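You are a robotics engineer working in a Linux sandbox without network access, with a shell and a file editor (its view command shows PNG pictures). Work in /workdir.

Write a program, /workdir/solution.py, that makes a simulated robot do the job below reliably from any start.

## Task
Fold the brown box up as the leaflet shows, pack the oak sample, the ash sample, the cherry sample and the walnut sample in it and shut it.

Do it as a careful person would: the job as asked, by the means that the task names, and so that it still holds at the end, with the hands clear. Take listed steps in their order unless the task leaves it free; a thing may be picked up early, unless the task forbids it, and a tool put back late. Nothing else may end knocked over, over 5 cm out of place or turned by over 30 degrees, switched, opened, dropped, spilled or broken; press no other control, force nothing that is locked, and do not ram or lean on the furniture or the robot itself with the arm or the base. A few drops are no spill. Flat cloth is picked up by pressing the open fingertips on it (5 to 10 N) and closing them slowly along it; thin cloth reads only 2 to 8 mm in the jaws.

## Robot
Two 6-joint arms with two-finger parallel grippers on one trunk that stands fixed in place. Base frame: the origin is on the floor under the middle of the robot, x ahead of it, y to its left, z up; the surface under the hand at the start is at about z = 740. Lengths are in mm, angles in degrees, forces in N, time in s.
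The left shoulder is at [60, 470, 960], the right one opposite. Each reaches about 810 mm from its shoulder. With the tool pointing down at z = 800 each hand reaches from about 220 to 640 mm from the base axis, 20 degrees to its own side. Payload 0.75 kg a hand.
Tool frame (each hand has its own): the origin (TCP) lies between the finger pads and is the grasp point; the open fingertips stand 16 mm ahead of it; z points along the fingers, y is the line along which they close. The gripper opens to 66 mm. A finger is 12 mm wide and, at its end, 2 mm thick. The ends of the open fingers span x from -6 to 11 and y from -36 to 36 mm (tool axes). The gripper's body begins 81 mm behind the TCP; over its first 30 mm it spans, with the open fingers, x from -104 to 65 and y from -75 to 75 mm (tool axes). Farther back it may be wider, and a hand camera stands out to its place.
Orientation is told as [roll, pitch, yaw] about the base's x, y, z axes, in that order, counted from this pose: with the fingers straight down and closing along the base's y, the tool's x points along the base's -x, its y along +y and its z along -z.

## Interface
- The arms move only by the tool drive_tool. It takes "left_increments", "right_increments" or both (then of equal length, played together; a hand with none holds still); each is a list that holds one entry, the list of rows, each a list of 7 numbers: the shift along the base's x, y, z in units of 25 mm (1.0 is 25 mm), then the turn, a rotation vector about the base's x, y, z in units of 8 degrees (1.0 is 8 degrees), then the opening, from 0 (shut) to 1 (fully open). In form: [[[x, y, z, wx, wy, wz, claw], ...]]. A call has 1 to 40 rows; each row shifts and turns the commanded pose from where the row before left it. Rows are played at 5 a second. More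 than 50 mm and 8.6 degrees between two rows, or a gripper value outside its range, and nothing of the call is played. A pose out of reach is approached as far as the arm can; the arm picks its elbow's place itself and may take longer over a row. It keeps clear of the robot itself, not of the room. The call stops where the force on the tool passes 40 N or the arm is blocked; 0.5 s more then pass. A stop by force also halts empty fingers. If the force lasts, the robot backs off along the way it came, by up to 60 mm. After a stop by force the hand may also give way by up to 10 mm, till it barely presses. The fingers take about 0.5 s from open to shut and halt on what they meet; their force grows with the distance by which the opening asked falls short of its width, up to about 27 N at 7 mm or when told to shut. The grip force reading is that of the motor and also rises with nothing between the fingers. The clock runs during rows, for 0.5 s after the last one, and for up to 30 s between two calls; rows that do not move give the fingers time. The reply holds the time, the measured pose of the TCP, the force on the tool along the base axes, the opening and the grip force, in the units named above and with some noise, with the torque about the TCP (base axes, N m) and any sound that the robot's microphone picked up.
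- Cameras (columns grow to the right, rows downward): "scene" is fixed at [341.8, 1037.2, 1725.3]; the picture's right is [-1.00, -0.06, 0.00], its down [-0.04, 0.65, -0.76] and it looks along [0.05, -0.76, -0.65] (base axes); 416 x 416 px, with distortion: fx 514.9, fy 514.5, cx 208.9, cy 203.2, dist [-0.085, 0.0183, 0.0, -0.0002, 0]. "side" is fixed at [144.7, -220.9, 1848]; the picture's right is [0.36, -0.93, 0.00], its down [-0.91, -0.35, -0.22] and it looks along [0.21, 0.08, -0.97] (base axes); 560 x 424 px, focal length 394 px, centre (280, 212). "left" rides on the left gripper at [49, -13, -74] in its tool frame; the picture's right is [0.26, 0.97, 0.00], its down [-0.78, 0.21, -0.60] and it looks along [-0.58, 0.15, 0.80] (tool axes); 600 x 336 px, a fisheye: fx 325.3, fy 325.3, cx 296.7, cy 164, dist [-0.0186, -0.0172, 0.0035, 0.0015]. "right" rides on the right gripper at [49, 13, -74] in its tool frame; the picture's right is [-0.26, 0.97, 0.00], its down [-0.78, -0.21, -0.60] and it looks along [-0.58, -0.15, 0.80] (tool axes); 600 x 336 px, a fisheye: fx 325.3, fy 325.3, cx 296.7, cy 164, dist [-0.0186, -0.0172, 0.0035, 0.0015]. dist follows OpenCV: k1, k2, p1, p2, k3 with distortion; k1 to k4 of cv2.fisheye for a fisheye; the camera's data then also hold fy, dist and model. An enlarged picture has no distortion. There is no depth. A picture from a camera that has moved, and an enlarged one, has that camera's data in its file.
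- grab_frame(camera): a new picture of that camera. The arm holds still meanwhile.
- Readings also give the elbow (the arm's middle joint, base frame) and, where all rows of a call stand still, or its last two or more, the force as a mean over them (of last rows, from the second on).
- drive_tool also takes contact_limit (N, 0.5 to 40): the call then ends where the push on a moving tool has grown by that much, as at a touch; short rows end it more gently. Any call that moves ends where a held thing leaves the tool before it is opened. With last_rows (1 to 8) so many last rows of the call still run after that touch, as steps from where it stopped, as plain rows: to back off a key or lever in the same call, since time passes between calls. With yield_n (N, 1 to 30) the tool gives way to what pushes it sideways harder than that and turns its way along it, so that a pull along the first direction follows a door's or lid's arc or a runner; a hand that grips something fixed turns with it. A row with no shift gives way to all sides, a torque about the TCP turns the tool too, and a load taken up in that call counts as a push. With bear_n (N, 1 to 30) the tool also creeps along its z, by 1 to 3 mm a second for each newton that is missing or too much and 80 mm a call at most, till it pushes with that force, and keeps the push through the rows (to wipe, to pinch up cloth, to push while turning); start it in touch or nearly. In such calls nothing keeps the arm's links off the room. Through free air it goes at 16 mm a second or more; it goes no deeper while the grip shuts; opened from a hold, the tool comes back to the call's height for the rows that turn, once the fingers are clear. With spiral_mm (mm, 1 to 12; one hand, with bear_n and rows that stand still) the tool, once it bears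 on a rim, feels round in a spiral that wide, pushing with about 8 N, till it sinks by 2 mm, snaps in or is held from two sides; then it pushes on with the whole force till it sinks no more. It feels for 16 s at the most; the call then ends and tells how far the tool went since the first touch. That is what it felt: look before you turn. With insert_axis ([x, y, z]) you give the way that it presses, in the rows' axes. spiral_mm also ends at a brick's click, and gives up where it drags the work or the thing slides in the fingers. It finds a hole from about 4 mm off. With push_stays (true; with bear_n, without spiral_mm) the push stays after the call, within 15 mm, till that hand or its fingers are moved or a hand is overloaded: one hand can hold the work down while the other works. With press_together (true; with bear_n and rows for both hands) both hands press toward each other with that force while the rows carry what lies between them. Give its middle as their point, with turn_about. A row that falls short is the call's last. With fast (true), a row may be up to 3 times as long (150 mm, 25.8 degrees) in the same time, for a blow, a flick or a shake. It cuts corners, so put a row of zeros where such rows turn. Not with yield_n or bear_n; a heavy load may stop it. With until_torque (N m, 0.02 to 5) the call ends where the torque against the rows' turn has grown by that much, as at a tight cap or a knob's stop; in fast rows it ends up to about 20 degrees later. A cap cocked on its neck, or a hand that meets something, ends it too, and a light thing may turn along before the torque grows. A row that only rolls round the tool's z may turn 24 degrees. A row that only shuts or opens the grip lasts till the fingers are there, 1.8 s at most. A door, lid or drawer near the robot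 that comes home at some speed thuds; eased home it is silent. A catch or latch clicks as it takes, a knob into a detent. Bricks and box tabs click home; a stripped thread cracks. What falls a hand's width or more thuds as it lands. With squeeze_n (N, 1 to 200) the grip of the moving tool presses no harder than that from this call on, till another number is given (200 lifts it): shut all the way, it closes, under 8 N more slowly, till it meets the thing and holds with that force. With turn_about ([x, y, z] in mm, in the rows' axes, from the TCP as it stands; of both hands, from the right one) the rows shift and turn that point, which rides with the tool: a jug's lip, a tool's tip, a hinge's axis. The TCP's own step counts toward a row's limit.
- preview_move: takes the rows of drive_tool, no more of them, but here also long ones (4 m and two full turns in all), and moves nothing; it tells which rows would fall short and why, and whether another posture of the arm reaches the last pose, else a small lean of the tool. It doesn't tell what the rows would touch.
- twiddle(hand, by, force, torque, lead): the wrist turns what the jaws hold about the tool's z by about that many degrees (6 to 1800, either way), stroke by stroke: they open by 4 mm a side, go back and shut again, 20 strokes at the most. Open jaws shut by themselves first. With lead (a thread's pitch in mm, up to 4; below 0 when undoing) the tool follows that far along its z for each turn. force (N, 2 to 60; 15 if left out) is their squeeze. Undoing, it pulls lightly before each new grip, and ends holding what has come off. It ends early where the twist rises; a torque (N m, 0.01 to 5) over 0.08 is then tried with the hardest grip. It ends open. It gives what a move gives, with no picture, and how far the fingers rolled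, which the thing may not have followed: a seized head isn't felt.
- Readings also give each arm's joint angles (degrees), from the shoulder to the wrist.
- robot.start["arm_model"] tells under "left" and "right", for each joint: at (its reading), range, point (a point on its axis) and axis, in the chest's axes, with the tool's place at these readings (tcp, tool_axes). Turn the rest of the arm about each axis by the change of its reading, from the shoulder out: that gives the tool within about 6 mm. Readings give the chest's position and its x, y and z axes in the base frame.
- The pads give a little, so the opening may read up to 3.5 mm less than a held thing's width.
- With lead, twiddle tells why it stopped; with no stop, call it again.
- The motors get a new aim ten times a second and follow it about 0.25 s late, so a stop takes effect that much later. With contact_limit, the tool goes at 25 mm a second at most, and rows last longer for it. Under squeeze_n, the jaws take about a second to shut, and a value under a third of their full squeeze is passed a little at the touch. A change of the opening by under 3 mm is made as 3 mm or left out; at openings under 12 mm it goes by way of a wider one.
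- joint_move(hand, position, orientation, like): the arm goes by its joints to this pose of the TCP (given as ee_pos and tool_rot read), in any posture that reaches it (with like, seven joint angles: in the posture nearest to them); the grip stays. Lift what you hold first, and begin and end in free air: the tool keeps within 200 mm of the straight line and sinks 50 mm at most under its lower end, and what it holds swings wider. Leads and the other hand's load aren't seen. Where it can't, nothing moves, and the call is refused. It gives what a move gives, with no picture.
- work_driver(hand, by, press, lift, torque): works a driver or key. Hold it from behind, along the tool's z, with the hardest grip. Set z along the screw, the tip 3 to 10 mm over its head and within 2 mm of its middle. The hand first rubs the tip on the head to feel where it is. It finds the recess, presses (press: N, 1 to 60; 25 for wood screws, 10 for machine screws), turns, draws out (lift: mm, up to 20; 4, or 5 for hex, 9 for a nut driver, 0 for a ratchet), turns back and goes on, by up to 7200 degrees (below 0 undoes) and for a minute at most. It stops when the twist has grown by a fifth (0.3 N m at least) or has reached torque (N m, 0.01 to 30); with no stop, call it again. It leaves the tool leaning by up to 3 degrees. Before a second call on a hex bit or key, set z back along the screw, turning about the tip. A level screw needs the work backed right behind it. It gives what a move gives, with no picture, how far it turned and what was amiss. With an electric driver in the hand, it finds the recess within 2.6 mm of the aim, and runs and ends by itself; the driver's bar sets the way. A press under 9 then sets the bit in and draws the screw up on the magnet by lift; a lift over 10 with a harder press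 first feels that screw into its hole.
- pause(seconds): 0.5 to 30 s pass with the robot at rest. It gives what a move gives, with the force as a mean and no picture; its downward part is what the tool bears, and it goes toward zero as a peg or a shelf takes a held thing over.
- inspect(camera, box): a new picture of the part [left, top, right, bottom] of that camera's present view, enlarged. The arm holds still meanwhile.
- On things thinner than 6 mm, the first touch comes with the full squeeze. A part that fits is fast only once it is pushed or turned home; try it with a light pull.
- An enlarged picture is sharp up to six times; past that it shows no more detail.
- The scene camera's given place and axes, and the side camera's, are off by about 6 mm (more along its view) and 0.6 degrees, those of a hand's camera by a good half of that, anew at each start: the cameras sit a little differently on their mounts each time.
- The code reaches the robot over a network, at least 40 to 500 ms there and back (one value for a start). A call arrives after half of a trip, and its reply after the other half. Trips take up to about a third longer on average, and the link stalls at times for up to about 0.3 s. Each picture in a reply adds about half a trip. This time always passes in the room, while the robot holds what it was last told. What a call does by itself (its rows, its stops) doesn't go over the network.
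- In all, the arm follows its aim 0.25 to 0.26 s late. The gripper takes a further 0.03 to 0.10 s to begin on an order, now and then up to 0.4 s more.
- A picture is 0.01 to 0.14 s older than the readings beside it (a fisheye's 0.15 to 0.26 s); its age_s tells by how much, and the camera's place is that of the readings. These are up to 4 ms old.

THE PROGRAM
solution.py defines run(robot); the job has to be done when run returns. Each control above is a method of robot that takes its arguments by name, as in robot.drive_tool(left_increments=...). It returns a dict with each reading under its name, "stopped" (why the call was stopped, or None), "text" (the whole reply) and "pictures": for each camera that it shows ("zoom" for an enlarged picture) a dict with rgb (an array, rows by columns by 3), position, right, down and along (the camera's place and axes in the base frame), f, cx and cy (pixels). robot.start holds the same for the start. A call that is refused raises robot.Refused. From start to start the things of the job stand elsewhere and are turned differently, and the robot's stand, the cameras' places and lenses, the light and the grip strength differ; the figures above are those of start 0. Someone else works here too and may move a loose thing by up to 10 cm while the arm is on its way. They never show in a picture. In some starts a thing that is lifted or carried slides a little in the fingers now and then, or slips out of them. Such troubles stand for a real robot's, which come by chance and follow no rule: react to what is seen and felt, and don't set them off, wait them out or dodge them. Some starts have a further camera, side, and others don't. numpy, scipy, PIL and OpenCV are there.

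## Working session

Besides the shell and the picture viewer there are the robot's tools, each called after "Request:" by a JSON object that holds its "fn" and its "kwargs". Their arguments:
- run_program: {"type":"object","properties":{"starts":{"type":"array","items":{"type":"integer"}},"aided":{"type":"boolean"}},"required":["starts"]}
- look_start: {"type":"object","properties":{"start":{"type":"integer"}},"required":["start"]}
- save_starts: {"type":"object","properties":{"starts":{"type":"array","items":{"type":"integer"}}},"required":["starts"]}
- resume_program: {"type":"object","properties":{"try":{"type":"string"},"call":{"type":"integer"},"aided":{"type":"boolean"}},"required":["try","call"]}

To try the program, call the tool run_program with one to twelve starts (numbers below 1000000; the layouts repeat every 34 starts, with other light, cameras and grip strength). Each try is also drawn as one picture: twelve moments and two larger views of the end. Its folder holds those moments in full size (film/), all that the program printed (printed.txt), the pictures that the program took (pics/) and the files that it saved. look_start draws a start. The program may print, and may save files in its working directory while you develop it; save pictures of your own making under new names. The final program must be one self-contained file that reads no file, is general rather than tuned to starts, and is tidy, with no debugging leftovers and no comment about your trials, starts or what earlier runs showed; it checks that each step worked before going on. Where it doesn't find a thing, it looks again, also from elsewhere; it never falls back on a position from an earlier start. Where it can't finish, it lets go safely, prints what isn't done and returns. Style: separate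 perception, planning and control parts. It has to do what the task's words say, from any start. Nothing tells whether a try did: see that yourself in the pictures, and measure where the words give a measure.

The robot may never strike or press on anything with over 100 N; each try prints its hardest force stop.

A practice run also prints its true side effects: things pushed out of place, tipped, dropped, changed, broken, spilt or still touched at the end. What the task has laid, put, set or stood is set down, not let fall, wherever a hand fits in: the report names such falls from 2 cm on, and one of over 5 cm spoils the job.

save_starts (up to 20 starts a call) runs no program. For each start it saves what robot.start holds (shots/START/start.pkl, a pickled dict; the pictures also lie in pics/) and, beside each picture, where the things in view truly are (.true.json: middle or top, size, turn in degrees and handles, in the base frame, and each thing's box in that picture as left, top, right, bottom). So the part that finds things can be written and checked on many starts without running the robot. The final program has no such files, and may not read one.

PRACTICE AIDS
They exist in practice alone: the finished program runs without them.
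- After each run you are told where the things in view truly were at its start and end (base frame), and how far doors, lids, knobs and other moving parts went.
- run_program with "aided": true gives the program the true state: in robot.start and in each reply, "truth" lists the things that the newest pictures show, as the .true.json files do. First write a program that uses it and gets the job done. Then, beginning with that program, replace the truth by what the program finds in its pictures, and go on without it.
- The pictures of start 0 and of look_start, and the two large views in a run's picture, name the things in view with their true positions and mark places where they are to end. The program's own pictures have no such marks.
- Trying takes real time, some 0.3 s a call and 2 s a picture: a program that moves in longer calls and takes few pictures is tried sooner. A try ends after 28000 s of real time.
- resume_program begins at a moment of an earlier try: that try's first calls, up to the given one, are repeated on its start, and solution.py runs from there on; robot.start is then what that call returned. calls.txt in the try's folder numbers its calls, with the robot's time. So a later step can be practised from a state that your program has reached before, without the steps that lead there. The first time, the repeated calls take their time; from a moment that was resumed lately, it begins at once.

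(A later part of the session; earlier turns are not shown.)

Request:
{"fn": "run_program", "kwargs": {"starts": [371583,737425,838107,743288,512495,240623,770059,396903,946527,227717,938518,673578], "aided": false}}

```text
start 371583: the program ran to its end; ended at 315 s after 182 calls; force stops 0; side effects: none; picture: runs/087_start371583/film.png
truly, at the start (base frame, mm): brown box middle [347.0, -118.0, 741.0], turned -34.0 degrees; oak sample middle [415.0, 281.0, 750.0], turned -150.0 degrees; brown box inside top [347.0, -117.0, 743.0], turned -34.0 degrees; ash sample middle [243.0, -440.0, 750.0], turned -127.0 degrees; cherry sample middle [438.0, 440.0, 750.0], turned 110.0 degrees; walnut sample middle [539.0, -360.0, 750.0], turned 47.0 degrees; brown box right front ear middle [372.0, -278.0, 741.0], turned to -0.0 degrees (shut 90.0, open 0.0); brown box right side middle [439.0, -182.0, 741.0], turned to 0.0 degrees (shut 90.0, open 0.0); brown box front wall middle [280.0, -215.0, 741.0], turned to -0.0 degrees (shut 90.0, open 0.0); brown box wall top middle [264.0, -238.0, 741.0], turned to -0.0 degrees (shut 90.0, open 0.0); brown box inner wall middle [249.0, -261.0, 741.0], turned to 0.0 degrees (shut 90.0, open 0.0); brown box right back ear middle [504.0, -86.0, 741.0], turned to 0.0 degrees (shut 90.0, open 0.0); brown box left back ear middle [320.0, 41.0, 741.0], turned to 0.0 degrees (shut 90.0, open 0.0); brown box left front ear middle [188.0, -152.0, 741.0], turned to -0.0 degrees (shut 90.0, open 0.0); brown box back wall middle [413.0, -22.0, 741.0], turned to -0.0 degrees (shut 90.0, open 0.0); brown box left lid wing middle [394.0, 130.0, 741.0], turned to 0.0 degrees (shut 90.0, open 0.0)
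truly, at the end (base frame, mm): brown box middle [347.0, -118.0, 741.0], turned -34.0 degrees; oak sample middle [508.0, 349.0, 750.0], turned 165.0 degrees; brown box inside top [347.0, -117.0, 743.0], turned -34.0 degrees; ash sample middle [255.0, -457.0, 750.0], turned -128.0 degrees; cherry sample middle [438.0, 440.0, 750.0], turned 110.0 degrees; walnut sample middle [539.0, -360.0, 750.0], turned 47.0 degrees; brown box right front ear middle [372.0, -278.0, 741.0], turned to -0.0 degrees (shut 90.0, open 0.0); brown box inner wall middle [249.0, -261.0, 741.0], turned to 0.0 degrees (shut 90.0, open 0.0); brown box wall top middle [264.0, -238.0, 741.0], turned to -0.0 degrees (shut 90.0, open 0.0); brown box front wall middle [280.0, -215.0, 741.0], turned to -0.0 degrees (shut 90.0, open 0.0); brown box right side middle [439.0, -182.0, 741.0], turned to 0.0 degrees (shut 90.0, open 0.0); brown box left lid wing middle [394.0, 130.0, 741.0], turned to 0.0 degrees (shut 90.0, open 0.0); brown box lid flap middle [536.0, 158.0, 741.0], turned to 0.0 degrees (shut 90.0, open 0.0); brown box left front ear middle [188.0, -152.0, 741.0], turned to -0.0 degrees (shut 90.0, open 0.0); brown box right back ear middle [504.0, -86.0, 741.0], turned to 0.0 degrees (shut 90.0, open 0.0); brown box lid middle [476.0, 70.0, 741.0], turned to 0.0 degrees (shut 90.0, open 0.0)
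truly, parts that move: brown box right front ear turns from 90 (shut) to 0 (open) degrees: -0 at the start, -0 to -0 on the way, -0 at the end; brown box right side turns from 90 (shut) to 0 (open) degrees: 0 at the start, 0 to 0 on the way, 0 at the end; brown box front wall turns from 90 (shut) to 0 (open) degrees: -0 at the start, -0 to -0 on the way, -0 at the end; brown box wall top turns from 90 (shut) to 0 (open) degrees: -0 at the start, -0 to -0 on the way, -0 at the end; brown box inner wall turns from 90 (shut) to 0 (open) degrees: 0 at the start, 0 to 0 on the way, 0 at the end; brown box right back ear turns from 90 (shut) to 0 (open) degrees: 0 at the start, 0 to 0 on the way, 0 at the end; brown box left back ear turns from 90 (shut) to 0 (open) degrees: 0 at the start, 0 to 0 on the way, 0 at the end; brown box left front ear turns from 90 (shut) to 0 (open) degrees: -0 at the start, -0 to -0 on the way, -0 at the end
While making room: the ash sample does not come into reach.
While making room: the ash sample does not come into reach.
While making room: the ash sample does not come into reach.
Not done: making room, laying the blank out, raising the far side, raising the near side, folding the far front ear, folding the near front ear, righting the sides, curling the inner wall, rolling the front wall over, locking its tabs, folding the far wing, folding the near wing, folding the flap, folding the far back ear, folding the near back ear, raising the back wall, packing the oak sample, packing the ash sample, packing the cherry sample, packing the walnut sample, counting the samples, shutting the box, checking that its wings are in.

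start 737425: the program ran to its end; ended at 1009 s after 436 calls; force stops 0; side effects: none; picture: runs/087_start737425/film.png
truly, at the start (base frame, mm): brown box middle [364.0, -117.0, 741.0], turned 5.0 degrees; oak sample middle [235.0, 305.0, 750.0], turned 142.0 degrees; brown box inside top [364.0, -115.0, 743.0], turned 5.0 degrees; ash sample middle [291.0, -445.0, 750.0], turned 150.0 degrees; cherry sample middle [386.0, 360.0, 750.0], turned -78.0 degrees; walnut sample middle [497.0, -462.0, 750.0], turned -22.0 degrees; brown box wall top middle [377.0, -262.0, 741.0], turned to -0.0 degrees (shut 90.0, open 0.0); brown box inner wall middle [380.0, -290.0, 741.0], turned to 0.0 degrees (shut 90.0, open 0.0); brown box front wall middle [375.0, -233.0, 741.0], turned to -0.0 degrees (shut 90.0, open 0.0); brown box right front ear middle [486.0, -224.0, 741.0], turned to -0.0 degrees (shut 90.0, open 0.0); brown box left front ear middle [264.0, -244.0, 741.0], turned to -0.0 degrees (shut 90.0, open 0.0); brown box lid middle [343.0, 110.0, 741.0], turned to 0.0 degrees (shut 90.0, open 0.0); brown box right side middle [475.0, -107.0, 741.0], turned to 0.0 degrees (shut 90.0, open 0.0); brown box back wall middle [353.0, -1.0, 741.0], turned to -0.0 degrees (shut 90.0, open 0.0); brown box left side middle [253.0, -127.0, 741.0], turned to 0.0 degrees (shut 90.0, open 0.0); brown box right lid wing middle [444.0, 123.0, 741.0], turned to 0.0 degrees (shut 90.0, open 0.0)
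truly, at the end (base frame, mm): brown box middle [396.0, -73.0, 741.0], turned 1.0 degrees; brown box inside top [396.0, -71.0, 743.0], turned 1.0 degrees; cherry sample middle [364.0, -23.0, 753.0], turned -89.0 degrees; walnut sample middle [365.0, -103.0, 753.0], turned 91.0 degrees; brown box wall top middle [398.0, -161.0, 792.0], turned to 90.2 degrees (shut 90.0, open 0.0); brown box lid flap middle [398.0, -153.0, 770.0], turned to 87.0 degrees (shut 90.0, open 0.0); brown box front wall middle [398.0, -165.0, 767.0], turned to 89.4 degrees (shut 90.0, open 0.0); brown box inner wall middle [398.0, -158.0, 767.0], turned to 89.0 degrees (shut 90.0, open 0.0); brown box left front ear middle [340.0, -162.0, 767.0], turned to 89.6 degrees (shut 90.0, open 0.0); brown box lid middle [396.0, -66.0, 791.0], turned to 92.6 degrees (shut 90.0, open 0.0); brown box left lid wing middle [318.0, -71.0, 772.0], turned to 100.9 degrees (shut 90.0, open 0.0); brown box right lid wing middle [474.0, -67.0, 772.0], turned to 101.8 degrees (shut 90.0, open 0.0); brown box left side middle [309.0, -75.0, 767.0], turned to 89.3 degrees (shut 90.0, open 0.0); brown box right side middle [483.0, -71.0, 767.0], turned to 89.3 degrees (shut 90.0, open 0.0); brown box back wall middle [394.0, 20.0, 767.0], turned to 87.5 degrees (shut 90.0, open 0.0); leaflet middle [686.0, -145.0, 873.0], turned -88.0 degrees
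truly, parts that move: brown box wall top turns from 90 (shut) to 0 (open) degrees: -0 at the start, -0 to 112.2 on the way, 90.2 at the end; brown box inner wall turns from 90 (shut) to 0 (open) degrees: 0 at the start, -1.5 to 110.4 on the way, 89 at the end; brown box front wall turns from 90 (shut) to 0 (open) degrees: -0 at the start, -0.2 to 90.6 on the way, 89.4 at the end; brown box right front ear turns from 90 (shut) to 0 (open) degrees: -0 at the start, -32.3 to 149.2 on the way, 89.6 at the end; brown box left front ear turns from 90 (shut) to 0 (open) degrees: -0 at the start, -27.8 to 141.5 on the way, 89.6 at the end; brown box lid turns from 90 (shut) to 0 (open) degrees: 0 at the start, -1.7 to 92.6 on the way, 92.6 at the end; brown box right side turns from 90 (shut) to 0 (open) degrees: 0 at the start, 0 to 147.9 on the way, 89.3 at the end; brown box back wall turns from 90 (shut) to 0 (open) degrees: -0 at the start, -0.2 to 90.5 on the way, 87.5 at the end
The box is folded, packed and shut.

start 838107: the program ran to its end; ended at 879 s after 413 calls; force stops 0; side effects: none; picture: runs/087_start838107/film.png
truly, at the start (base frame, mm): brown box middle [470.0, -93.0, 741.0], turned 35.0 degrees; oak sample middle [445.0, 416.0, 750.0], turned 41.0 degrees; brown box inside top [469.0, -91.0, 743.0], turned 35.0 degrees; ash sample middle [666.0, -391.0, 750.0], turned -19.0 degrees; cherry sample middle [492.0, 262.0, 750.0], turned -163.0 degrees; walnut sample middle [509.0, -397.0, 750.0], turned 81.0 degrees; brown box left front ear middle [446.0, -253.0, 741.0], turned to -0.0 degrees (shut 90.0, open 0.0); brown box left side middle [378.0, -157.0, 741.0], turned to 0.0 degrees (shut 90.0, open 0.0);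 brown box front wall middle [537.0, -188.0, 741.0], turned to -0.0 degrees (shut 90.0, open 0.0); brown box wall top middle [553.0, -211.0, 741.0], turned to -0.0 degrees (shut 90.0, open 0.0); brown box lid middle [338.0, 94.0, 741.0], turned to 0.0 degrees (shut 90.0, open 0.0); brown box inner wall middle [569.0, -234.0, 741.0], turned to 0.0 degrees (shut 90.0, open 0.0); brown box left lid wing middle [253.0, 39.0, 741.0], turned to 0.0 degrees (shut 90.0, open 0.0); brown box back wall middle [402.0, 3.0, 741.0], turned to -0.0 degrees (shut 90.0, open 0.0); brown box right lid wing middle [420.0, 155.0, 741.0], turned to 0.0 degrees (shut 90.0, open 0.0); brown box lid flap middle [277.0, 182.0, 741.0], turned to 0.0 degrees (shut 90.0, open 0.0)
truly, at the end (base frame, mm): brown box middle [383.0, -67.0, 741.0], turned 0.0 degrees; cherry sample middle [350.0, -17.0, 753.0], turned 90.0 degrees; walnut sample middle [351.0, -101.0, 753.0], turned 91.0 degrees; brown box wall top middle [383.0, -156.0, 791.0], turned to 92.5 degrees (shut 90.0, open 0.0); brown box lid flap middle [383.0, -147.0, 770.0], turned to 86.9 degrees (shut 90.0, open 0.0); brown box front wall middle [383.0, -159.0, 767.0], turned to 89.4 degrees (shut 90.0, open 0.0); brown box inner wall middle [383.0, -152.0, 767.0], turned to 86.7 degrees (shut 90.0, open 0.0); brown box lid middle [383.0, -60.0, 791.0], turned to 92.8 degrees (shut 90.0, open 0.0); brown box left lid wing middle [305.0, -63.0, 772.0], turned to 101.4 degrees (shut 90.0, open 0.0); brown box right lid wing middle [461.0, -63.0, 772.0], turned to 101.7 degrees (shut 90.0, open 0.0); brown box left side middle [296.0, -67.0, 767.0], turned to 89.5 degrees (shut 90.0, open 0.0); brown box right side middle [470.0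, -67.0, 767.0], turned to 89.8 degrees (shut 90.0, open 0.0); brown box back wall middle [383.0, 26.0, 767.0], turned to 87.5 degrees (shut 90.0, open 0.0)
truly, parts that move: brown box left front ear turns from 90 (shut) to 0 (open) degrees: -0 at the start, -27.8 to 142.3 on the way, 89.6 at the end; brown box left side turns from 90 (shut) to 0 (open) degrees: 0 at the start, 0 to 146.2 on the way, 89.5 at the end; brown box front wall turns from 90 (shut) to 0 (open) degrees: -0 at the start, -0.3 to 90.5 on the way, 89.4 at the end; brown box wall top turns from 90 (shut) to 0 (open) degrees: -0 at the start, -0 to 109.8 on the way, 92.5 at the end; brown box lid turns from 90 (shut) to 0 (open) degrees: 0 at the start, -1 to 92.8 on the way, 92.8 at the end; brown box inner wall turns from 90 (shut) to 0 (open) degrees: 0 at the start, -0.2 to 109.5 on the way, 86.7 at the end; brown box left lid wing turns from 90 (shut) to 0 (open) degrees: 0 at the start, 0 to 172 on the way, 101.4 at the end; brown box back wall turns from 90 (shut) to 0 (open) degrees: -0 at the start, -0.2 to 90.5 on the way, 87.5 at the end
The box is folded, packed and shut.

start 743288: the program ran to its end; ended at 881 s after 419 calls; force stops 0; side effects: none; picture: runs/087_start743288/film.png
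truly, at the start (base frame, mm): brown box middle [419.0, -121.0, 741.0], turned 12.0 degrees; oak sample middle [430.0, 376.0, 750.0], turned -134.0 degrees; brown box inside top [419.0, -119.0, 743.0], turned 12.0 degrees; ash sample middle [352.0, -419.0, 750.0], turned 23.0 degrees; cherry sample middle [501.0, 247.0, 750.0], turned -27.0 degrees; walnut sample middle [526.0, -366.0, 750.0], turned 126.0 degrees; brown box lid middle [372.0, 102.0, 741.0], turned to 0.0 degrees (shut 90.0, open 0.0); brown box left front ear middle [335.0, -259.0, 741.0], turned to -0.0 degrees (shut 90.0, open 0.0); brown box left side middle [310.0, -144.0, 741.0], turned to 0.0 degrees (shut 90.0, open 0.0); brown box left lid wing middle [272.0, 84.0, 741.0], turned to 0.0 degrees (shut 90.0, open 0.0); brown box front wall middle [444.0, -235.0, 741.0], turned to -0.0 degrees (shut 90.0, open 0.0); brown box wall top middle [449.0, -263.0, 741.0], turned to -0.0 degrees (shut 90.0, open 0.0); brown box lid flap middle [350.0, 207.0, 741.0], turned to 0.0 degrees (shut 90.0, open 0.0); brown box inner wall middle [455.0, -290.0, 741.0], turned to 0.0 degrees (shut 90.0, open 0.0); brown box back wall middle [395.0, -7.0, 741.0], turned to -0.0 degrees (shut 90.0, open 0.0); brown box right lid wing middle [470.0, 127.0, 741.0], turned to 0.0 degrees (shut 90.0, open 0.0)
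truly, at the end (base frame, mm): brown box middle [397.0, -70.0, 741.0], turned 0.0 degrees; cherry sample middle [365.0, -21.0, 753.0], turned -90.0 degrees; walnut sample middle [364.0, -102.0, 753.0], turned -90.0 degrees; brown box wall top middle [396.0, -158.0, 792.0], turned to 89.1 degrees (shut 90.0, open 0.0); brown box lid flap middle [396.0, -150.0, 768.0], turned to 86.3 degrees (shut 90.0, open 0.0); brown box front wall middle [396.0, -162.0, 767.0], turned to 89.4 degrees (shut 90.0, open 0.0); brown box inner wall middle [396.0, -154.0, 767.0], turned to 90.1 degrees (shut 90.0, open 0.0); brown box lid middle [397.0, -63.0, 790.0], turned to 93.4 degrees (shut 90.0, open 0.0); brown box right lid wing middle [475.0, -66.0, 771.0], turned to 101.4 degrees (shut 90.0, open 0.0); brown box left lid wing middle [318.0, -65.0, 771.0], turned to 98.9 degrees (shut 90.0, open 0.0); brown box left side middle [310.0, -69.0, 767.0], turned to 89.4 degrees (shut 90.0, open 0.0); brown box right side middle [484.0, -70.0, 767.0], turned to 89.4 degrees (shut 90.0, open 0.0); brown box back wall middle [397.0, 23.0, 767.0], turned to 87.6 degrees (shut 90.0, open 0.0); leaflet middle [711.0, -70.0, 873.0], turned -98.0 degrees
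truly, parts that move: brown box lid turns from 90 (shut) to 0 (open) degrees: 0 at the start, -0.9 to 93.4 on the way, 93.4 at the end; brown box left front ear turns from 90 (shut) to 0 (open) degrees: -0 at the start, -27.9 to 140.9 on the way, 89.6 at the end; brown box left side turns from 90 (shut) to 0 (open) degrees: 0 at the start, 0 to 146.5 on the way, 89.4 at the end; brown box left lid wing turns from 90 (shut) to 0 (open) degrees: 0 at the start, 0 to 168.1 on the way, 98.9 at the end; brown box front wall turns from 90 (shut) to 0 (open) degrees: -0 at the start, -0.2 to 90.5 on the way, 89.4 at the end; brown box wall top turns from 90 (shut) to 0 (open) degrees: -0 at the start, -0 to 110.7 on the way, 89.1 at the end; brown box lid flap turns from 90 (shut) to 0 (open) degrees: 0 at the start, 0 to 105.7 on the way, 86.3 at the end; brown box inner wall turns from 90 (shut) to 0 (open) degrees: 0 at the start, -0.3 to 104.9 on the way, 90.1 at the end
The box is folded, packed and shut.

start 512495: the program ran to its end; ended at 959 s after 436 calls; force stops 0; side effects: none; picture: runs/087_start512495/film.png
truly, at the start (base frame, mm): brown box middle [474.0, -86.0, 741.0], turned 23.0 degrees; oak sample middle [425.0, 358.0, 750.0], turned -84.0 degrees; brown box inside top [474.0, -84.0, 743.0], turned 23.0 degrees; ash sample middle [641.0, -370.0, 750.0], turned 140.0 degrees; cherry sample middle [610.0, 168.0, 750.0], turned 174.0 degrees; walnut sample middle [272.0, -443.0, 750.0], turned 115.0 degrees; brown box left lid wing middle [290.0, 87.0, 741.0], turned to 0.0 degrees (shut 90.0, open 0.0); brown box left side middle [372.0, -130.0, 741.0], turned to 0.0 degrees (shut 90.0, open 0.0); brown box left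 back ear middle [326.0, -23.0, 741.0], turned to 0.0 degrees (shut 90.0, open 0.0); brown box lid middle [385.0, 124.0, 741.0], turned to 0.0 degrees (shut 90.0, open 0.0); brown box left front ear middle [418.0, -237.0, 741.0], turned to -0.0 degrees (shut 90.0, open 0.0); brown box back wall middle [428.0, 22.0, 741.0], turned to -0.0 degrees (shut 90.0, open 0.0); brown box lid flap middle [343.0, 223.0, 741.0], turned to 0.0 degrees (shut 90.0, open 0.0); brown box front wall middle [520.0, -193.0, 741.0], turned to -0.0 degrees (shut 90.0, open 0.0); brown box right lid wing middle [477.0, 167.0, 741.0], turned to 0.0 degrees (shut 90.0, open 0.0); brown box wall top middle [532.0, -219.0, 741.0], turned to -0.0 degrees (shut 90.0, open 0.0)
truly, at the end (base frame, mm): brown box middle [393.0, -68.0, 741.0], turned 1.0 degrees; ash sample middle [423.0, -101.0, 753.0], turned -90.0 degrees; cherry sample middle [360.0, -23.0, 753.0], turned 90.0 degrees; walnut sample middle [363.0, -102.0, 753.0], turned 90.0 degrees; brown box wall top middle [394.0, -156.0, 791.0], turned to 92.5 degrees (shut 90.0, open 0.0); brown box lid flap middle [394.0, -148.0, 768.0], turned to 86.3 degrees (shut 90.0, open 0.0); brown box front wall middle [394.0, -160.0, 767.0], turned to 89.4 degrees (shut 90.0, open 0.0); brown box inner wall middle [394.0, -153.0, 767.0], turned to 86.6 degrees (shut 90.0, open 0.0); brown box left front ear middle [337.0, -157.0, 767.0], turned to 89.6 degrees (shut 90.0, open 0.0); brown box lid middle [393.0, -61.0, 790.0], turned to 93.4 degrees (shut 90.0, open 0.0); brown box left lid wing middle [315.0, -65.0, 771.0], turned to 100.1 degrees (shut 90.0, open 0.0); brown box right lid wing middle [471.0, -63.0, 771.0], turned to 101.7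 degrees (shut 90.0, open 0.0); brown box left side middle [307.0, -69.0, 767.0], turned to 89.5 degrees (shut 90.0, open 0.0); brown box right side middle [480.0, -67.0, 767.0], turned to 90.0 degrees (shut 90.0, open 0.0); brown box back wall middle [392.0, 25.0, 767.0], turned to 87.6 degrees (shut 90.0, open 0.0); leaflet middle [795.0, -58.0, 873.0], turned -84.0 degrees
truly, parts that move: brown box left lid wing turns from 90 (shut) to 0 (open) degrees: 0 at the start, 0 to 169.8 on the way, 100.1 at the end; brown box left side turns from 90 (shut) to 0 (open) degrees: 0 at the start, 0 to 147.1 on the way, 89.5 at the end; brown box left back ear turns from 90 (shut) to 0 (open) degrees: 0 at the start, -29.1 to 155.3 on the way, 89.4 at the end; brown box lid turns from 90 (shut) to 0 (open) degrees: 0 at the start, -1.6 to 93.4 on the way, 93.4 at the end; brown box left front ear turns from 90 (shut) to 0 (open) degrees: -0 at the start, -29.2 to 142.9 on the way, 89.6 at the end; brown box back wall turns from 90 (shut) to 0 (open) degrees: -0 at the start, -0.2 to 90.5 on the way, 87.6 at the end; brown box lid flap turns from 90 (shut) to 0 (open) degrees: 0 at the start, 0 to 110.2 on the way, 86.3 at the end; brown box front wall turns from 90 (shut) to 0 (open) degrees: -0 at the start, -0.2 to 90.5 on the way, 89.4 at the end
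The box is folded, packed and shut.

start 240623: the program ran to its end; ended at 895 s after 421 calls; force stops 0; side effects: none; picture: runs/087_start240623/film.png
truly, at the start (base frame, mm): brown box middle [377.0, -136.0, 741.0], turned 24.0 degrees; oak sample middle [487.0, 379.0, 750.0], turned -68.0 degrees; brown box inside top [376.0, -134.0, 743.0], turned 24.0 degrees; ash sample middle [479.0, -383.0, 750.0], turned 66.0 degrees; cherry sample middle [328.0, 257.0, 750.0], turned 127.0 degrees; walnut sample middle [362.0, -437.0, 750.0], turned -137.0 degrees; brown box inner wall middle [448.0, -294.0, 741.0], turned to 0.0 degrees (shut 90.0, open 0.0); brown box wall top middle [436.0, -268.0, 741.0], turned to -0.0 degrees (shut 90.0, open 0.0); brown box front wall middle [425.0, -243.0, 741.0], turned to -0.0 degrees (shut 90.0, open 0.0); brown box left front ear middle [323.0, -289.0, 741.0], turned to -0.0 degrees (shut 90.0, open 0.0); brown box lid middle [284.0, 72.0, 741.0], turned to 0.0 degrees (shut 90.0, open 0.0); brown box left lid wing middle [190.0, 34.0, 741.0], turned to 0.0 degrees (shut 90.0, open 0.0); brown box lid flap middle [240.0, 170.0, 741.0], turned to 0.0 degrees (shut 90.0, open 0.0); brown box right lid wing middle [375.0, 117.0, 741.0], turned to 0.0 degrees (shut 90.0, open 0.0); brown box right front ear middle [527.0, -198.0, 741.0], turned to -0.0 degrees (shut 90.0, open 0.0); brown box back wall middle [329.0, -29.0, 741.0], turned to -0.0 degrees (shut 90.0, open 0.0)
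truly, at the end (base frame, mm): brown box middle [395.0, -61.0, 741.0], turned 2.0 degrees; cherry sample middle [362.0, -12.0, 753.0], turned 92.0 degrees; walnut sample middle [365.0, -97.0, 753.0], turned -88.0 degrees; brown box wall top middle [398.0, -150.0, 791.0], turned to 93.3 degrees (shut 90.0, open 0.0); brown box lid flap middle [398.0, -142.0, 768.0], turned to 86.3 degrees (shut 90.0, open 0.0); brown box front wall middle [398.0, -153.0, 767.0], turned to 89.5 degrees (shut 90.0, open 0.0); brown box inner wall middle [398.0, -146.0, 766.0], turned to 85.9 degrees (shut 90.0, open 0.0); brown box lid middle [395.0, -54.0, 790.0], turned to 93.4 degrees (shut 90.0, open 0.0); brown box right lid wing middle [473.0, -55.0, 771.0], turned to 101.4 degrees (shut 90.0, open 0.0); brown box left lid wing middle [316.0, -60.0, 771.0], turned to 98.3 degrees (shut 90.0, open 0.0); brown box right side middle [482.0, -59.0, 767.0], turned to 89.6 degrees (shut 90.0, open 0.0); brown box left side middle [309.0, -64.0, 767.0], turned to 89.6 degrees (shut 90.0, open 0.0); brown box back wall middle [392.0, 31.0, 767.0], turned to 87.6 degrees (shut 90.0, open 0.0); leaflet middle [703.0, -151.0, 873.0], turned -77.0 degrees
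truly, parts that move: brown box inner wall turns from 90 (shut) to 0 (open) degrees: 0 at the start, -1.5 to 111.1 on the way, 85.9 at the end; brown box wall top turns from 90 (shut) to 0 (open) degrees: -0 at the start, -0 to 113.7 on the way, 93.3 at the end; brown box front wall turns from 90 (shut) to 0 (open) degrees: -0 at the start, -0.3 to 90.5 on the way, 89.5 at the end; brown box left front ear turns from 90 (shut) to 0 (open) degrees: -0 at the start, -33.8 to 142.8 on the way, 89.6 at the end; brown box lid turns from 90 (shut) to 0 (open) degrees: 0 at the start, -0.8 to 93.4 on the way, 93.4 at the end; brown box left lid wing turns from 90 (shut) to 0 (open) degrees: 0 at the start, 0 to 167.2 on the way, 98.3 at the end; brown box lid flap turns from 90 (shut) to 0 (open) degrees: 0 at the start, 0 to 104.6 on the way, 86.3 at the end; brown box right lid wing turns from 90 (shut) to 0 (open) degrees: 0 at the start, 0 to 172 on the way, 101.4 at the end
The box is folded, packed and shut.

start 770059: the program ran to its end; ended at 874 s after 422 calls; force stops 0; side effects: none; picture: runs/087_start770059/film.png
truly, at the start (base frame, mm): brown box middle [364.0, -130.0, 741.0], turned 1.0 degrees; oak sample middle [492.0, 322.0, 750.0], turned 173.0 degrees; brown box inside top [364.0, -128.0, 743.0], turned 1.0 degrees; ash sample middle [328.0, -609.0, 750.0], turned -107.0 degrees; cherry sample middle [625.0, 69.0, 750.0], turned -129.0 degrees; walnut sample middle [361.0, -402.0, 750.0], turned -53.0 degrees; brown box left back ear middle [249.0, -16.0, 741.0], turned to 0.0 degrees (shut 90.0, open 0.0); brown box back wall middle [361.0, -13.0, 741.0], turned to -0.0 degrees (shut 90.0, open 0.0); brown box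 left lid wing middle [256.0, 99.0, 741.0], turned to 0.0 degrees (shut 90.0, open 0.0); brown box lid middle [358.0, 99.0, 741.0], turned to 0.0 degrees (shut 90.0, open 0.0); brown box left side middle [252.0, -133.0, 741.0], turned to 0.0 degrees (shut 90.0, open 0.0); brown box inner wall middle [368.0, -303.0, 741.0], turned to 0.0 degrees (shut 90.0, open 0.0); brown box wall top middle [368.0, -275.0, 741.0], turned to -0.0 degrees (shut 90.0, open 0.0); brown box right back ear middle [472.0, -11.0, 741.0], turned to 0.0 degrees (shut 90.0, open 0.0); brown box front wall middle [367.0, -246.0, 741.0], turned to -0.0 degrees (shut 90.0, open 0.0); brown box right lid wing middle [459.0, 104.0, 741.0], turned to 0.0 degrees (shut 90.0, open 0.0)
truly, at the end (base frame, mm): brown box middle [402.0, -66.0, 741.0], turned -1.0 degrees; ash sample middle [433.0, -99.0, 753.0], turned 89.0 degrees; cherry sample middle [373.0, -14.0, 753.0], turned 89.0 degrees; walnut sample middle [370.0, -98.0, 753.0], turned 89.0 degrees; brown box wall top middle [400.0, -155.0, 792.0], turned to 89.2 degrees (shut 90.0, open 0.0); brown box front wall middle [400.0, -158.0, 767.0], turned to 89.4 degrees (shut 90.0, open 0.0); brown box inner wall middle [400.0, -151.0, 767.0], turned to 90.0 degrees (shut 90.0, open 0.0); brown box lid flap middle [400.0, -147.0, 765.0], turned to 85.6 degrees (shut 90.0, open 0.0); brown box lid middle [402.0, -59.0, 789.0], turned to 94.2 degrees (shut 90.0, open 0.0); brown box right lid wing middle [480.0, -63.0, 769.0], turned to 101.6 degrees (shut 90.0, open 0.0); brown box left lid wing middle [323.0, -61.0, 769.0], turned to 101.4 degrees (shut 90.0, open 0.0); brown box right side middle [488.0, -68.0, 767.0], turned to 89.6 degrees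 (shut 90.0, open 0.0); brown box left side middle [315.0, -65.0, 767.0], turned to 89.6 degrees (shut 90.0, open 0.0); brown box back wall middle [403.0, 26.0, 767.0], turned to 87.6 degrees (shut 90.0, open 0.0); leaflet middle [693.0, -260.0, 873.0], turned -109.0 degrees
truly, parts that move: brown box left back ear turns from 90 (shut) to 0 (open) degrees: 0 at the start, -39.9 to 154.5 on the way, 89.4 at the end; brown box back wall turns from 90 (shut) to 0 (open) degrees: -0 at the start, -0.2 to 90.5 on the way, 87.6 at the end; brown box left lid wing turns from 90 (shut) to 0 (open) degrees: 0 at the start, 0 to 172 on the way, 101.4 at the end; brown box lid turns from 90 (shut) to 0 (open) degrees: 0 at the start, -1.7 to 94.2 on the way, 94.2 at the end; brown box left side turns from 90 (shut) to 0 (open) degrees: 0 at the start, 0 to 149.7 on the way, 89.6 at the end; brown box inner wall turns from 90 (shut) to 0 (open) degrees: 0 at the start, -0.1 to 112.2 on the way, 90 at the end; brown box wall top turns from 90 (shut) to 0 (open) degrees: -0 at the start, -0 to 109.1 on the way, 89.2 at the end; brown box right back ear turns from 90 (shut) to 0 (open) degrees: 0 at the start, -38.5 to 146.2 on the way, 89.4 at the end
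The box is folded, packed and shut.

start 396903: the program ran to its end; ended at 922 s after 452 calls; force stops 0; side effects: none; picture: runs/087_start396903/film.png
truly, at the start (base frame, mm): brown box middle [348.0, 35.0, 741.0], turned 37.0 degrees; oak sample middle [425.0, 321.0, 750.0], turned -89.0 degrees; brown box inside top [347.0, 36.0, 743.0], turned 37.0 degrees; ash sample middle [614.0, -209.0, 750.0], turned 74.0 degrees; cherry sample middle [422.0, 453.0, 750.0], turned -13.0 degrees; walnut sample middle [277.0, -235.0, 750.0], turned -31.0 degrees; brown box right back ear middle [368.0, 194.0, 741.0], turned to 0.0 degrees (shut 90.0, open 0.0); brown box left side middle [259.0, -32.0, 741.0], turned to 0.0 degrees (shut 90.0, open 0.0); brown box right lid wing middle [291.0, 281.0, 741.0], turned to 0.0 degrees (shut 90.0, open 0.0); brown box left front ear middle [329.0, -126.0, 741.0], turned to -0.0 degrees (shut 90.0, open 0.0); brown box front wall middle [418.0, -59.0, 741.0], turned to -0.0 degrees (shut 90.0, open 0.0); brown box right side middle [437.0, 101.0, 741.0], turned to 0.0 degrees (shut 90.0, open 0.0); brown box left back ear middle [189.0, 61.0, 741.0], turned to 0.0 degrees (shut 90.0, open 0.0); brown box wall top middle [435.0, -82.0, 741.0], turned to -0.0 degrees (shut 90.0, open 0.0); brown box back wall middle [278.0, 128.0, 741.0], turned to -0.0 degrees (shut 90.0, open 0.0); brown box inner wall middle [452.0, -104.0, 741.0], turned to 0.0 degrees (shut 90.0, open 0.0)
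truly, at the end (base frame, mm): brown box middle [397.0, -70.0, 741.0], turned 1.0 degrees; cherry sample middle [363.0, -21.0, 753.0], turned -89.0 degrees; walnut sample middle [365.0, -104.0, 753.0], turned 91.0 degrees; brown box wall top middle [398.0, -158.0, 791.0], turned to 91.2 degrees (shut 90.0, open 0.0); brown box front wall middle [398.0, -161.0, 767.0], turned to 89.4 degrees (shut 90.0, open 0.0); brown box inner wall middle [398.0, -154.0, 767.0], turned to 88.0 degrees (shut 90.0, open 0.0); brown box lid flap middle [398.0, -150.0, 765.0], turned to 85.3 degrees (shut 90.0, open 0.0); brown box lid middle [397.0, -63.0, 788.0], turned to 94.4 degrees (shut 90.0, open 0.0); brown box right lid wing middle [475.0, -64.0, 769.0], turned to 101.5 degrees (shut 90.0, open 0.0); brown box left lid wing middle [318.0, -66.0, 769.0], turned to 99.9 degrees (shut 90.0, open 0.0); brown box right side middle [483.0, -68.0, 767.0], turned to 89.6 degrees (shut 90.0, open 0.0); brown box left side middle [310.0, -71.0, 767.0], turned to 89.6 degrees (shut 90.0, open 0.0); brown box back wall middle [395.0, 23.0, 767.0], turned to 87.7 degrees (shut 90.0, open 0.0); leaflet middle [718.0, 138.0, 873.0], turned -97.0 degrees
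truly, parts that move: brown box right back ear turns from 90 (shut) to 0 (open) degrees: 0 at the start, -34.8 to 155.5 on the way, 89.5 at the end; brown box left side turns from 90 (shut) to 0 (open) degrees: 0 at the start, 0 to 146.6 on the way, 89.6 at the end; brown box right lid wing turns from 90 (shut) to 0 (open) degrees: 0 at the start, -0.1 to 172 on the way, 101.5 at the end; brown box left front ear turns from 90 (shut) to 0 (open) degrees: -0 at the start, -27.9 to 139.2 on the way, 89.6 at the end; brown box front wall turns from 90 (shut) to 0 (open) degrees: -0 at the start, -0.2 to 90.6 on the way, 89.4 at the end; brown box right side turns from 90 (shut) to 0 (open) degrees: 0 at the start, 0 to 148.5 on the way, 89.6 at the end; brown box left back ear turns from 90 (shut) to 0 (open) degrees: 0 at the start, -27.9 to 153.2 on the way, 89.5 at the end; brown box wall top turns from 90 (shut) to 0 (open) degrees: -0 at the start, -0 to 109.1 on the way, 91.2 at the end
The box is folded, packed and shut.

start 946527: the program ran to its end; ended at 927 s after 461 calls; force stops 0; side effects: none; picture: runs/087_start946527/film.png
truly, at the start (base frame, mm): brown box middle [393.0, 30.0, 741.0], turned 34.0 degrees; oak sample middle [539.0, 250.0, 750.0], turned 17.0 degrees; brown box inside top [392.0, 31.0, 743.0], turned 34.0 degrees; ash sample middle [444.0, -440.0, 750.0], turned -23.0 degrees; cherry sample middle [522.0, 385.0, 750.0], turned -27.0 degrees; walnut sample middle [652.0, -266.0, 750.0], turned -70.0 degrees; brown box back wall middle [327.0, 126.0, 741.0], turned to -0.0 degrees (shut 90.0, open 0.0); brown box left front ear middle [367.0, -130.0, 741.0], turned to -0.0 degrees (shut 90.0, open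 0.0); brown box left side middle [301.0, -34.0, 741.0], turned to 0.0 degrees (shut 90.0, open 0.0); brown box lid middle [264.0, 218.0, 741.0], turned to 0.0 degrees (shut 90.0, open 0.0); brown box right back ear middle [419.0, 189.0, 741.0], turned to 0.0 degrees (shut 90.0, open 0.0); brown box left back ear middle [235.0, 62.0, 741.0], turned to 0.0 degrees (shut 90.0, open 0.0); brown box right lid wing middle [346.0, 278.0, 741.0], turned to 0.0 degrees (shut 90.0, open 0.0); brown box left lid wing middle [178.0, 163.0, 741.0], turned to 0.0 degrees (shut 90.0, open 0.0); brown box front wall middle [459.0, -67.0, 741.0], turned to -0.0 degrees (shut 90.0, open 0.0); brown box wall top middle [475.0, -90.0, 741.0], turned to -0.0 degrees (shut 90.0, open 0.0)
truly, at the end (base frame, mm): cherry sample middle [354.0, -15.0, 753.0], turned -89.0 degrees; walnut sample middle [354.0, -97.0, 753.0], turned -89.0 degrees; brown box wall top middle [386.0, -151.0, 792.0], turned to 89.1 degrees (shut 90.0, open 0.0); brown box lid flap middle [386.0, -142.0, 768.0], turned to 86.4 degrees (shut 90.0, open 0.0); brown box front wall middle [386.0, -154.0, 767.0], turned to 89.4 degrees (shut 90.0, open 0.0); brown box inner wall middle [386.0, -147.0, 767.0], turned to 90.1 degrees (shut 90.0, open 0.0); brown box lid middle [384.0, -55.0, 790.0], turned to 93.4 degrees (shut 90.0, open 0.0); brown box right lid wing middle [463.0, -57.0, 771.0], turned to 101.5 degrees (shut 90.0, open 0.0); brown box left lid wing middle [306.0, -59.0, 771.0], turned to 100.6 degrees (shut 90.0, open 0.0); brown box right side middle [471.0, -61.0, 767.0], turned to 89.4 degrees (shut 90.0, open 0.0); brown box left side middle [298.0, -64.0, 767.0], turned to 89.4 degrees (shut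 90.0, open 0.0); brown box back wall middle [383.0, 31.0, 767.0], turned to 87.6 degrees (shut 90.0, open 0.0); leaflet middle [729.0, 74.0, 873.0], turned -87.0 degrees
truly, parts that move: brown box back wall turns from 90 (shut) to 0 (open) degrees: -0 at the start, -0.3 to 90.5 on the way, 87.6 at the end; brown box left front ear turns from 90 (shut) to 0 (open) degrees: -0 at the start, -33.6 to 138.7 on the way, 89.6 at the end; brown box left side turns from 90 (shut) to 0 (open) degrees: 0 at the start, 0 to 148.1 on the way, 89.4 at the end; brown box lid turns from 90 (shut) to 0 (open) degrees: 0 at the start, -1 to 93.4 on the way, 93.4 at the end; brown box right back ear turns from 90 (shut) to 0 (open) degrees: 0 at the start, -34.8 to 148.1 on the way, 89.4 at the end; brown box left back ear turns from 90 (shut) to 0 (open) degrees: 0 at the start, -33.5 to 155.4 on the way, 89.4 at the end; brown box right lid wing turns from 90 (shut) to 0 (open) degrees: 0 at the start, 0 to 172 on the way, 101.5 at the end; brown box left lid wing turns from 90 (shut) to 0 (open) degrees: 0 at the start, 0 to 170.8 on the way, 100.6 at the end
The box is folded, packed and shut.

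start 227717: the program ran to its end; ended at 871 s after 422 calls; force stops 0; side effects: none; picture: runs/087_start227717/film.png
truly, at the start (base frame, mm): brown box middle [305.0, -5.0, 741.0], turned 7.0 degrees; oak sample middle [401.0, 526.0, 750.0], turned 88.0 degrees; brown box inside top [304.0, -4.0, 743.0], turned 7.0 degrees; ash sample middle [462.0, -395.0, 750.0], turned 28.0 degrees; cherry sample middle [517.0, 314.0, 750.0], turned 80.0 degrees; walnut sample middle [386.0, -243.0, 750.0], turned -167.0 degrees; brown box front wall middle [318.0, -121.0, 741.0], turned to -0.0 degrees (shut 90.0, open 0.0); brown box wall top middle [321.0, -149.0, 741.0], turned to -0.0 degrees (shut 90.0, open 0.0); brown box inner wall middle [325.0, -177.0, 741.0], turned to 0.0 degrees (shut 90.0, open 0.0); brown box right front ear middle [429.0, -109.0, 741.0], turned to -0.0 degrees (shut 90.0, open 0.0); brown box right lid wing middle [379.0, 237.0, 741.0], turned to 0.0 degrees (shut 90.0, open 0.0); brown box left front ear middle [207.0, -135.0, 741.0], turned to -0.0 degrees (shut 90.0, open 0.0); brown box right back ear middle [402.0, 123.0, 741.0], turned to 0.0 degrees (shut 90.0, open 0.0); brown box lid middle [278.0, 221.0, 741.0], turned to 0.0 degrees (shut 90.0, open 0.0); brown box right side middle [415.0, 8.0, 741.0], turned to 0.0 degrees (shut 90.0, open 0.0); brown box back wall middle [291.0, 111.0, 741.0], turned to -0.0 degrees (shut 90.0, open 0.0)
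truly, at the end (base frame, mm): cherry sample middle [370.0, -21.0, 753.0], turned 91.0 degrees; walnut sample middle [372.0, -106.0, 753.0], turned -89.0 degrees; brown box wall top middle [404.0, -158.0, 792.0], turned to 83.2 degrees (shut 90.0, open 0.0); brown box lid flap middle [404.0, -149.0, 771.0], turned to 87.1 degrees (shut 90.0, open 0.0); brown box inner wall middle [404.0, -154.0, 768.0], turned to 95.9 degrees (shut 90.0, open 0.0); brown box front wall middle [404.0, -161.0, 767.0], turned to 89.5 degrees (shut 90.0, open 0.0); brown box lid middle [401.0, -62.0, 791.0], turned to 92.6 degrees (shut 90.0, open 0.0); brown box left lid wing middle [323.0, -68.0, 772.0], turned to 99.6 degrees (shut 90.0, open 0.0); brown box right lid wing middle [480.0, -63.0, 772.0], turned to 100.3 degrees (shut 90.0, open 0.0); brown box left side middle [315.0, -72.0, 767.0], turned to 89.3 degrees (shut 90.0, open 0.0); brown box right side middle [488.0, -67.0, 767.0], turned to 89.3 degrees (shut 90.0, open 0.0); brown box back wall middle [399.0, 23.0, 767.0], turned to 87.5 degrees (shut 90.0, open 0.0); leaflet middle [701.0, 64.0, 873.0], turned -93.0 degrees
truly, parts that move: brown box front wall turns from 90 (shut) to 0 (open) degrees: -0 at the start, -0.2 to 90.5 on the way, 89.5 at the end; brown box wall top turns from 90 (shut) to 0 (open) degrees: -0 at the start, -0 to 110.3 on the way, 83.2 at the end; brown box inner wall turns from 90 (shut) to 0 (open) degrees: 0 at the start, -1.4 to 107.6 on the way, 95.9 at the end; brown box right front ear turns from 90 (shut) to 0 (open) degrees: -0 at the start, -36 to 150.7 on the way, 89.6 at the end; brown box right lid wing turns from 90 (shut) to 0 (open) degrees: 0 at the start, 0 to 170.9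 on the way, 100.3 at the end; brown box left front ear turns from 90 (shut) to 0 (open) degrees: -0 at the start, -27.9 to 139.3 on the way, 89.6 at the end; brown box right back ear turns from 90 (shut) to 0 (open) degrees: 0 at the start, -35.9 to 155.7 on the way, 89.6 at the end; brown box lid turns from 90 (shut) to 0 (open) degrees: 0 at the start, -0.9 to 92.6 on the way, 92.6 at the end
The box is folded, packed and shut.

start 938518: the program ran to its end; ended at 867 s after 425 calls; force stops 0; side effects: none; picture: runs/087_start938518/film.png
truly, at the start (base frame, mm): brown box middle [340.0, -103.0, 741.0], turned -12.0 degrees; oak sample middle [594.0, 124.0, 750.0], turned 124.0 degrees; brown box inside top [340.0, -101.0, 743.0], turned -12.0 degrees; ash sample middle [544.0, -293.0, 750.0], turned -76.0 degrees; cherry sample middle [605.0, 392.0, 750.0], turned -151.0 degrees; walnut sample middle [423.0, -435.0, 750.0], turned 93.0 degrees; brown box lid middle [386.0, 121.0, 741.0], turned to 0.0 degrees (shut 90.0, open 0.0); brown box left lid wing middle [287.0, 144.0, 741.0], turned to 0.0 degrees (shut 90.0, open 0.0); brown box back wall middle [363.0, 12.0, 741.0], turned to -0.0 degrees (shut 90.0, open 0.0); brown box left back ear middle [254.0, 33.0, 741.0], turned to 0.0 degrees (shut 90.0, open 0.0); brown box wall top middle [311.0, -245.0, 741.0], turned to -0.0 degrees (shut 90.0, open 0.0); brown box front wall middle [316.0, -217.0, 741.0], turned to -0.0 degrees (shut 90.0, open 0.0); brown box inner wall middle [305.0, -272.0, 741.0], turned to 0.0 degrees (shut 90.0, open 0.0); brown box right lid wing middle [486.0, 104.0, 741.0], turned to 0.0 degrees (shut 90.0, open 0.0); brown box lid flap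 middle [407.0, 226.0, 741.0], turned to 0.0 degrees (shut 90.0, open 0.0); brown box right front ear middle [426.0, -240.0, 741.0], turned to -0.0 degrees (shut 90.0, open 0.0)
truly, at the end (base frame, mm): brown box middle [400.0, -62.0, 741.0], turned 1.0 degrees; cherry sample middle [367.0, -11.0, 753.0], turned 91.0 degrees; walnut sample middle [367.0, -97.0, 753.0], turned 91.0 degrees; brown box wall top middle [401.0, -150.0, 791.0], turned to 91.2 degrees (shut 90.0, open 0.0); brown box lid flap middle [401.0, -142.0, 770.0], turned to 86.9 degrees (shut 90.0, open 0.0); brown box front wall middle [401.0, -153.0, 767.0], turned to 89.4 degrees (shut 90.0, open 0.0); brown box inner wall middle [401.0, -146.0, 767.0], turned to 88.0 degrees (shut 90.0, open 0.0); brown box lid middle [400.0, -54.0, 791.0], turned to 92.8 degrees (shut 90.0, open 0.0); brown box right lid wing middle [478.0, -57.0, 772.0], turned to 101.3 degrees (shut 90.0, open 0.0); brown box left lid wing middle [321.0, -59.0, 772.0], turned to 98.3 degrees (shut 90.0, open 0.0); brown box right side middle [486.0, -61.0, 767.0], turned to 89.3 degrees (shut 90.0, open 0.0); brown box left side middle [313.0, -63.0, 767.0], turned to 89.3 degrees (shut 90.0, open 0.0); brown box back wall middle [399.0, 31.0, 767.0], turned to 87.5 degrees (shut 90.0, open 0.0); leaflet middle [785.0, -51.0, 873.0], turned -93.0 degrees
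truly, parts that move: brown box lid turns from 90 (shut) to 0 (open) degrees: 0 at the start, -1.4 to 92.8 on the way, 92.8 at the end; brown box left lid wing turns from 90 (shut) to 0 (open) degrees: 0 at the start, 0 to 167.6 on the way, 98.3 at the end; brown box back wall turns from 90 (shut) to 0 (open) degrees: -0 at the start, -0.2 to 90.5 on the way, 87.5 at the end; brown box left back ear turns from 90 (shut) to 0 (open) degrees: 0 at the start, -29 to 154.8 on the way, 89.4 at the end; brown box wall top turns from 90 (shut) to 0 (open) degrees: -0 at the start, -0 to 110.1 on the way, 91.2 at the end; brown box front wall turns from 90 (shut) to 0 (open) degrees: -0 at the start, -0.3 to 90.5 on the way, 89.4 at the end; brown box inner wall turns from 90 (shut) to 0 (open) degrees: 0 at the start, -0.1 to 111.5 on the way, 88 at the end; brown box right lid wing turns from 90 (shut) to 0 (open) degrees: 0 at the start, 0 to 172 on the way, 101.3 at the end
The box is folded, packed and shut.

start 673578: the program ran to its end; ended at 856 s after 422 calls; force stops 0; side effects: none; picture: runs/087_start673578/film.png
truly, at the start (base frame, mm): brown box middle [378.0, -18.0, 741.0], turned 8.0 degrees; oak sample middle [435.0, 376.0, 750.0], turned -59.0 degrees; brown box inside top [378.0, -17.0, 743.0], turned 8.0 degrees; ash sample middle [278.0, -448.0, 750.0], turned -92.0 degrees; cherry sample middle [536.0, 299.0, 750.0], turned 92.0 degrees; walnut sample middle [534.0, -368.0, 750.0], turned -165.0 degrees; brown box inner wall middle [402.0, -190.0, 741.0], turned to 0.0 degrees (shut 90.0, open 0.0); brown box wall top middle [398.0, -162.0, 741.0], turned to -0.0 degrees (shut 90.0, open 0.0); brown box back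 wall middle [362.0, 97.0, 741.0], turned to -0.0 degrees (shut 90.0, open 0.0); brown box front wall middle [394.0, -134.0, 741.0], turned to -0.0 degrees (shut 90.0, open 0.0); brown box left back ear middle [251.0, 81.0, 741.0], turned to 0.0 degrees (shut 90.0, open 0.0); brown box left front ear middle [284.0, -150.0, 741.0], turned to -0.0 degrees (shut 90.0, open 0.0); brown box lid middle [346.0, 208.0, 741.0], turned to 0.0 degrees (shut 90.0, open 0.0); brown box right back ear middle [472.0, 112.0, 741.0], turned to 0.0 degrees (shut 90.0, open 0.0); brown box left side middle [267.0, -34.0, 741.0], turned to 0.0 degrees (shut 90.0, open 0.0); brown box right front ear middle [505.0, -119.0, 741.0], turned to -0.0 degrees (shut 90.0, open 0.0)
truly, at the end (base frame, mm): brown box middle [394.0, -64.0, 741.0], turned 1.0 degrees; cherry sample middle [360.0, -15.0, 753.0], turned 91.0 degrees; walnut sample middle [362.0, -98.0, 753.0], turned -88.0 degrees; brown box wall top middle [396.0, -152.0, 791.0], turned to 90.7 degrees (shut 90.0, open 0.0); brown box lid flap middle [396.0, -144.0, 771.0], turned to 87.1 degrees (shut 90.0, open 0.0); brown box front wall middle [396.0, -156.0, 767.0], turned to 89.4 degrees (shut 90.0, open 0.0); brown box inner wall middle [396.0, -149.0, 767.0], turned to 88.5 degrees (shut 90.0, open 0.0); brown box lid middle [394.0, -57.0, 791.0], turned to 92.6 degrees (shut 90.0, open 0.0); brown box right lid wing middle [472.0, -58.0, 772.0], turned to 101.5 degrees (shut 90.0, open 0.0); brown box left lid wing middle [316.0, -62.0, 772.0], turned to 101.2 degrees (shut 90.0, open 0.0); brown box right side middle [481.0, -62.0, 767.0], turned to 89.3 degrees (shut 90.0, open 0.0); brown box left side middle [307.0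, -66.0, 767.0], turned to 89.3 degrees (shut 90.0, open 0.0); brown box back wall middle [392.0, 29.0, 767.0], turned to 87.5 degrees (shut 90.0, open 0.0); leaflet middle [715.0, -15.0, 873.0], turned -73.0 degrees
truly, parts that move: brown box inner wall turns from 90 (shut) to 0 (open) degrees: 0 at the start, 0 to 109.4 on the way, 88.5 at the end; brown box wall top turns from 90 (shut) to 0 (open) degrees: -0 at the start, -0 to 107.2 on the way, 90.7 at the end; brown box back wall turns from 90 (shut) to 0 (open) degrees: -0 at the start, -0.4 to 90.5 on the way, 87.5 at the end; brown box front wall turns from 90 (shut) to 0 (open) degrees: -0 at the start, -0.3 to 90.5 on the way, 89.4 at the end; brown box left back ear turns from 90 (shut) to 0 (open) degrees: 0 at the start, -27.9 to 149.5 on the way, 89.4 at the end; brown box left front ear turns from 90 (shut) to 0 (open) degrees: -0 at the start, -27.9 to 140.2 on the way, 89.6 at the end; brown box lid turns from 90 (shut) to 0 (open) degrees: 0 at the start, -0.9 to 92.6 on the way, 92.6 at the end; brown box right back ear turns from 90 (shut) to 0 (open) degrees: 0 at the start, -29.8 to 152.6 on the way, 89.4 at the end
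The box is folded, packed and shut.
```

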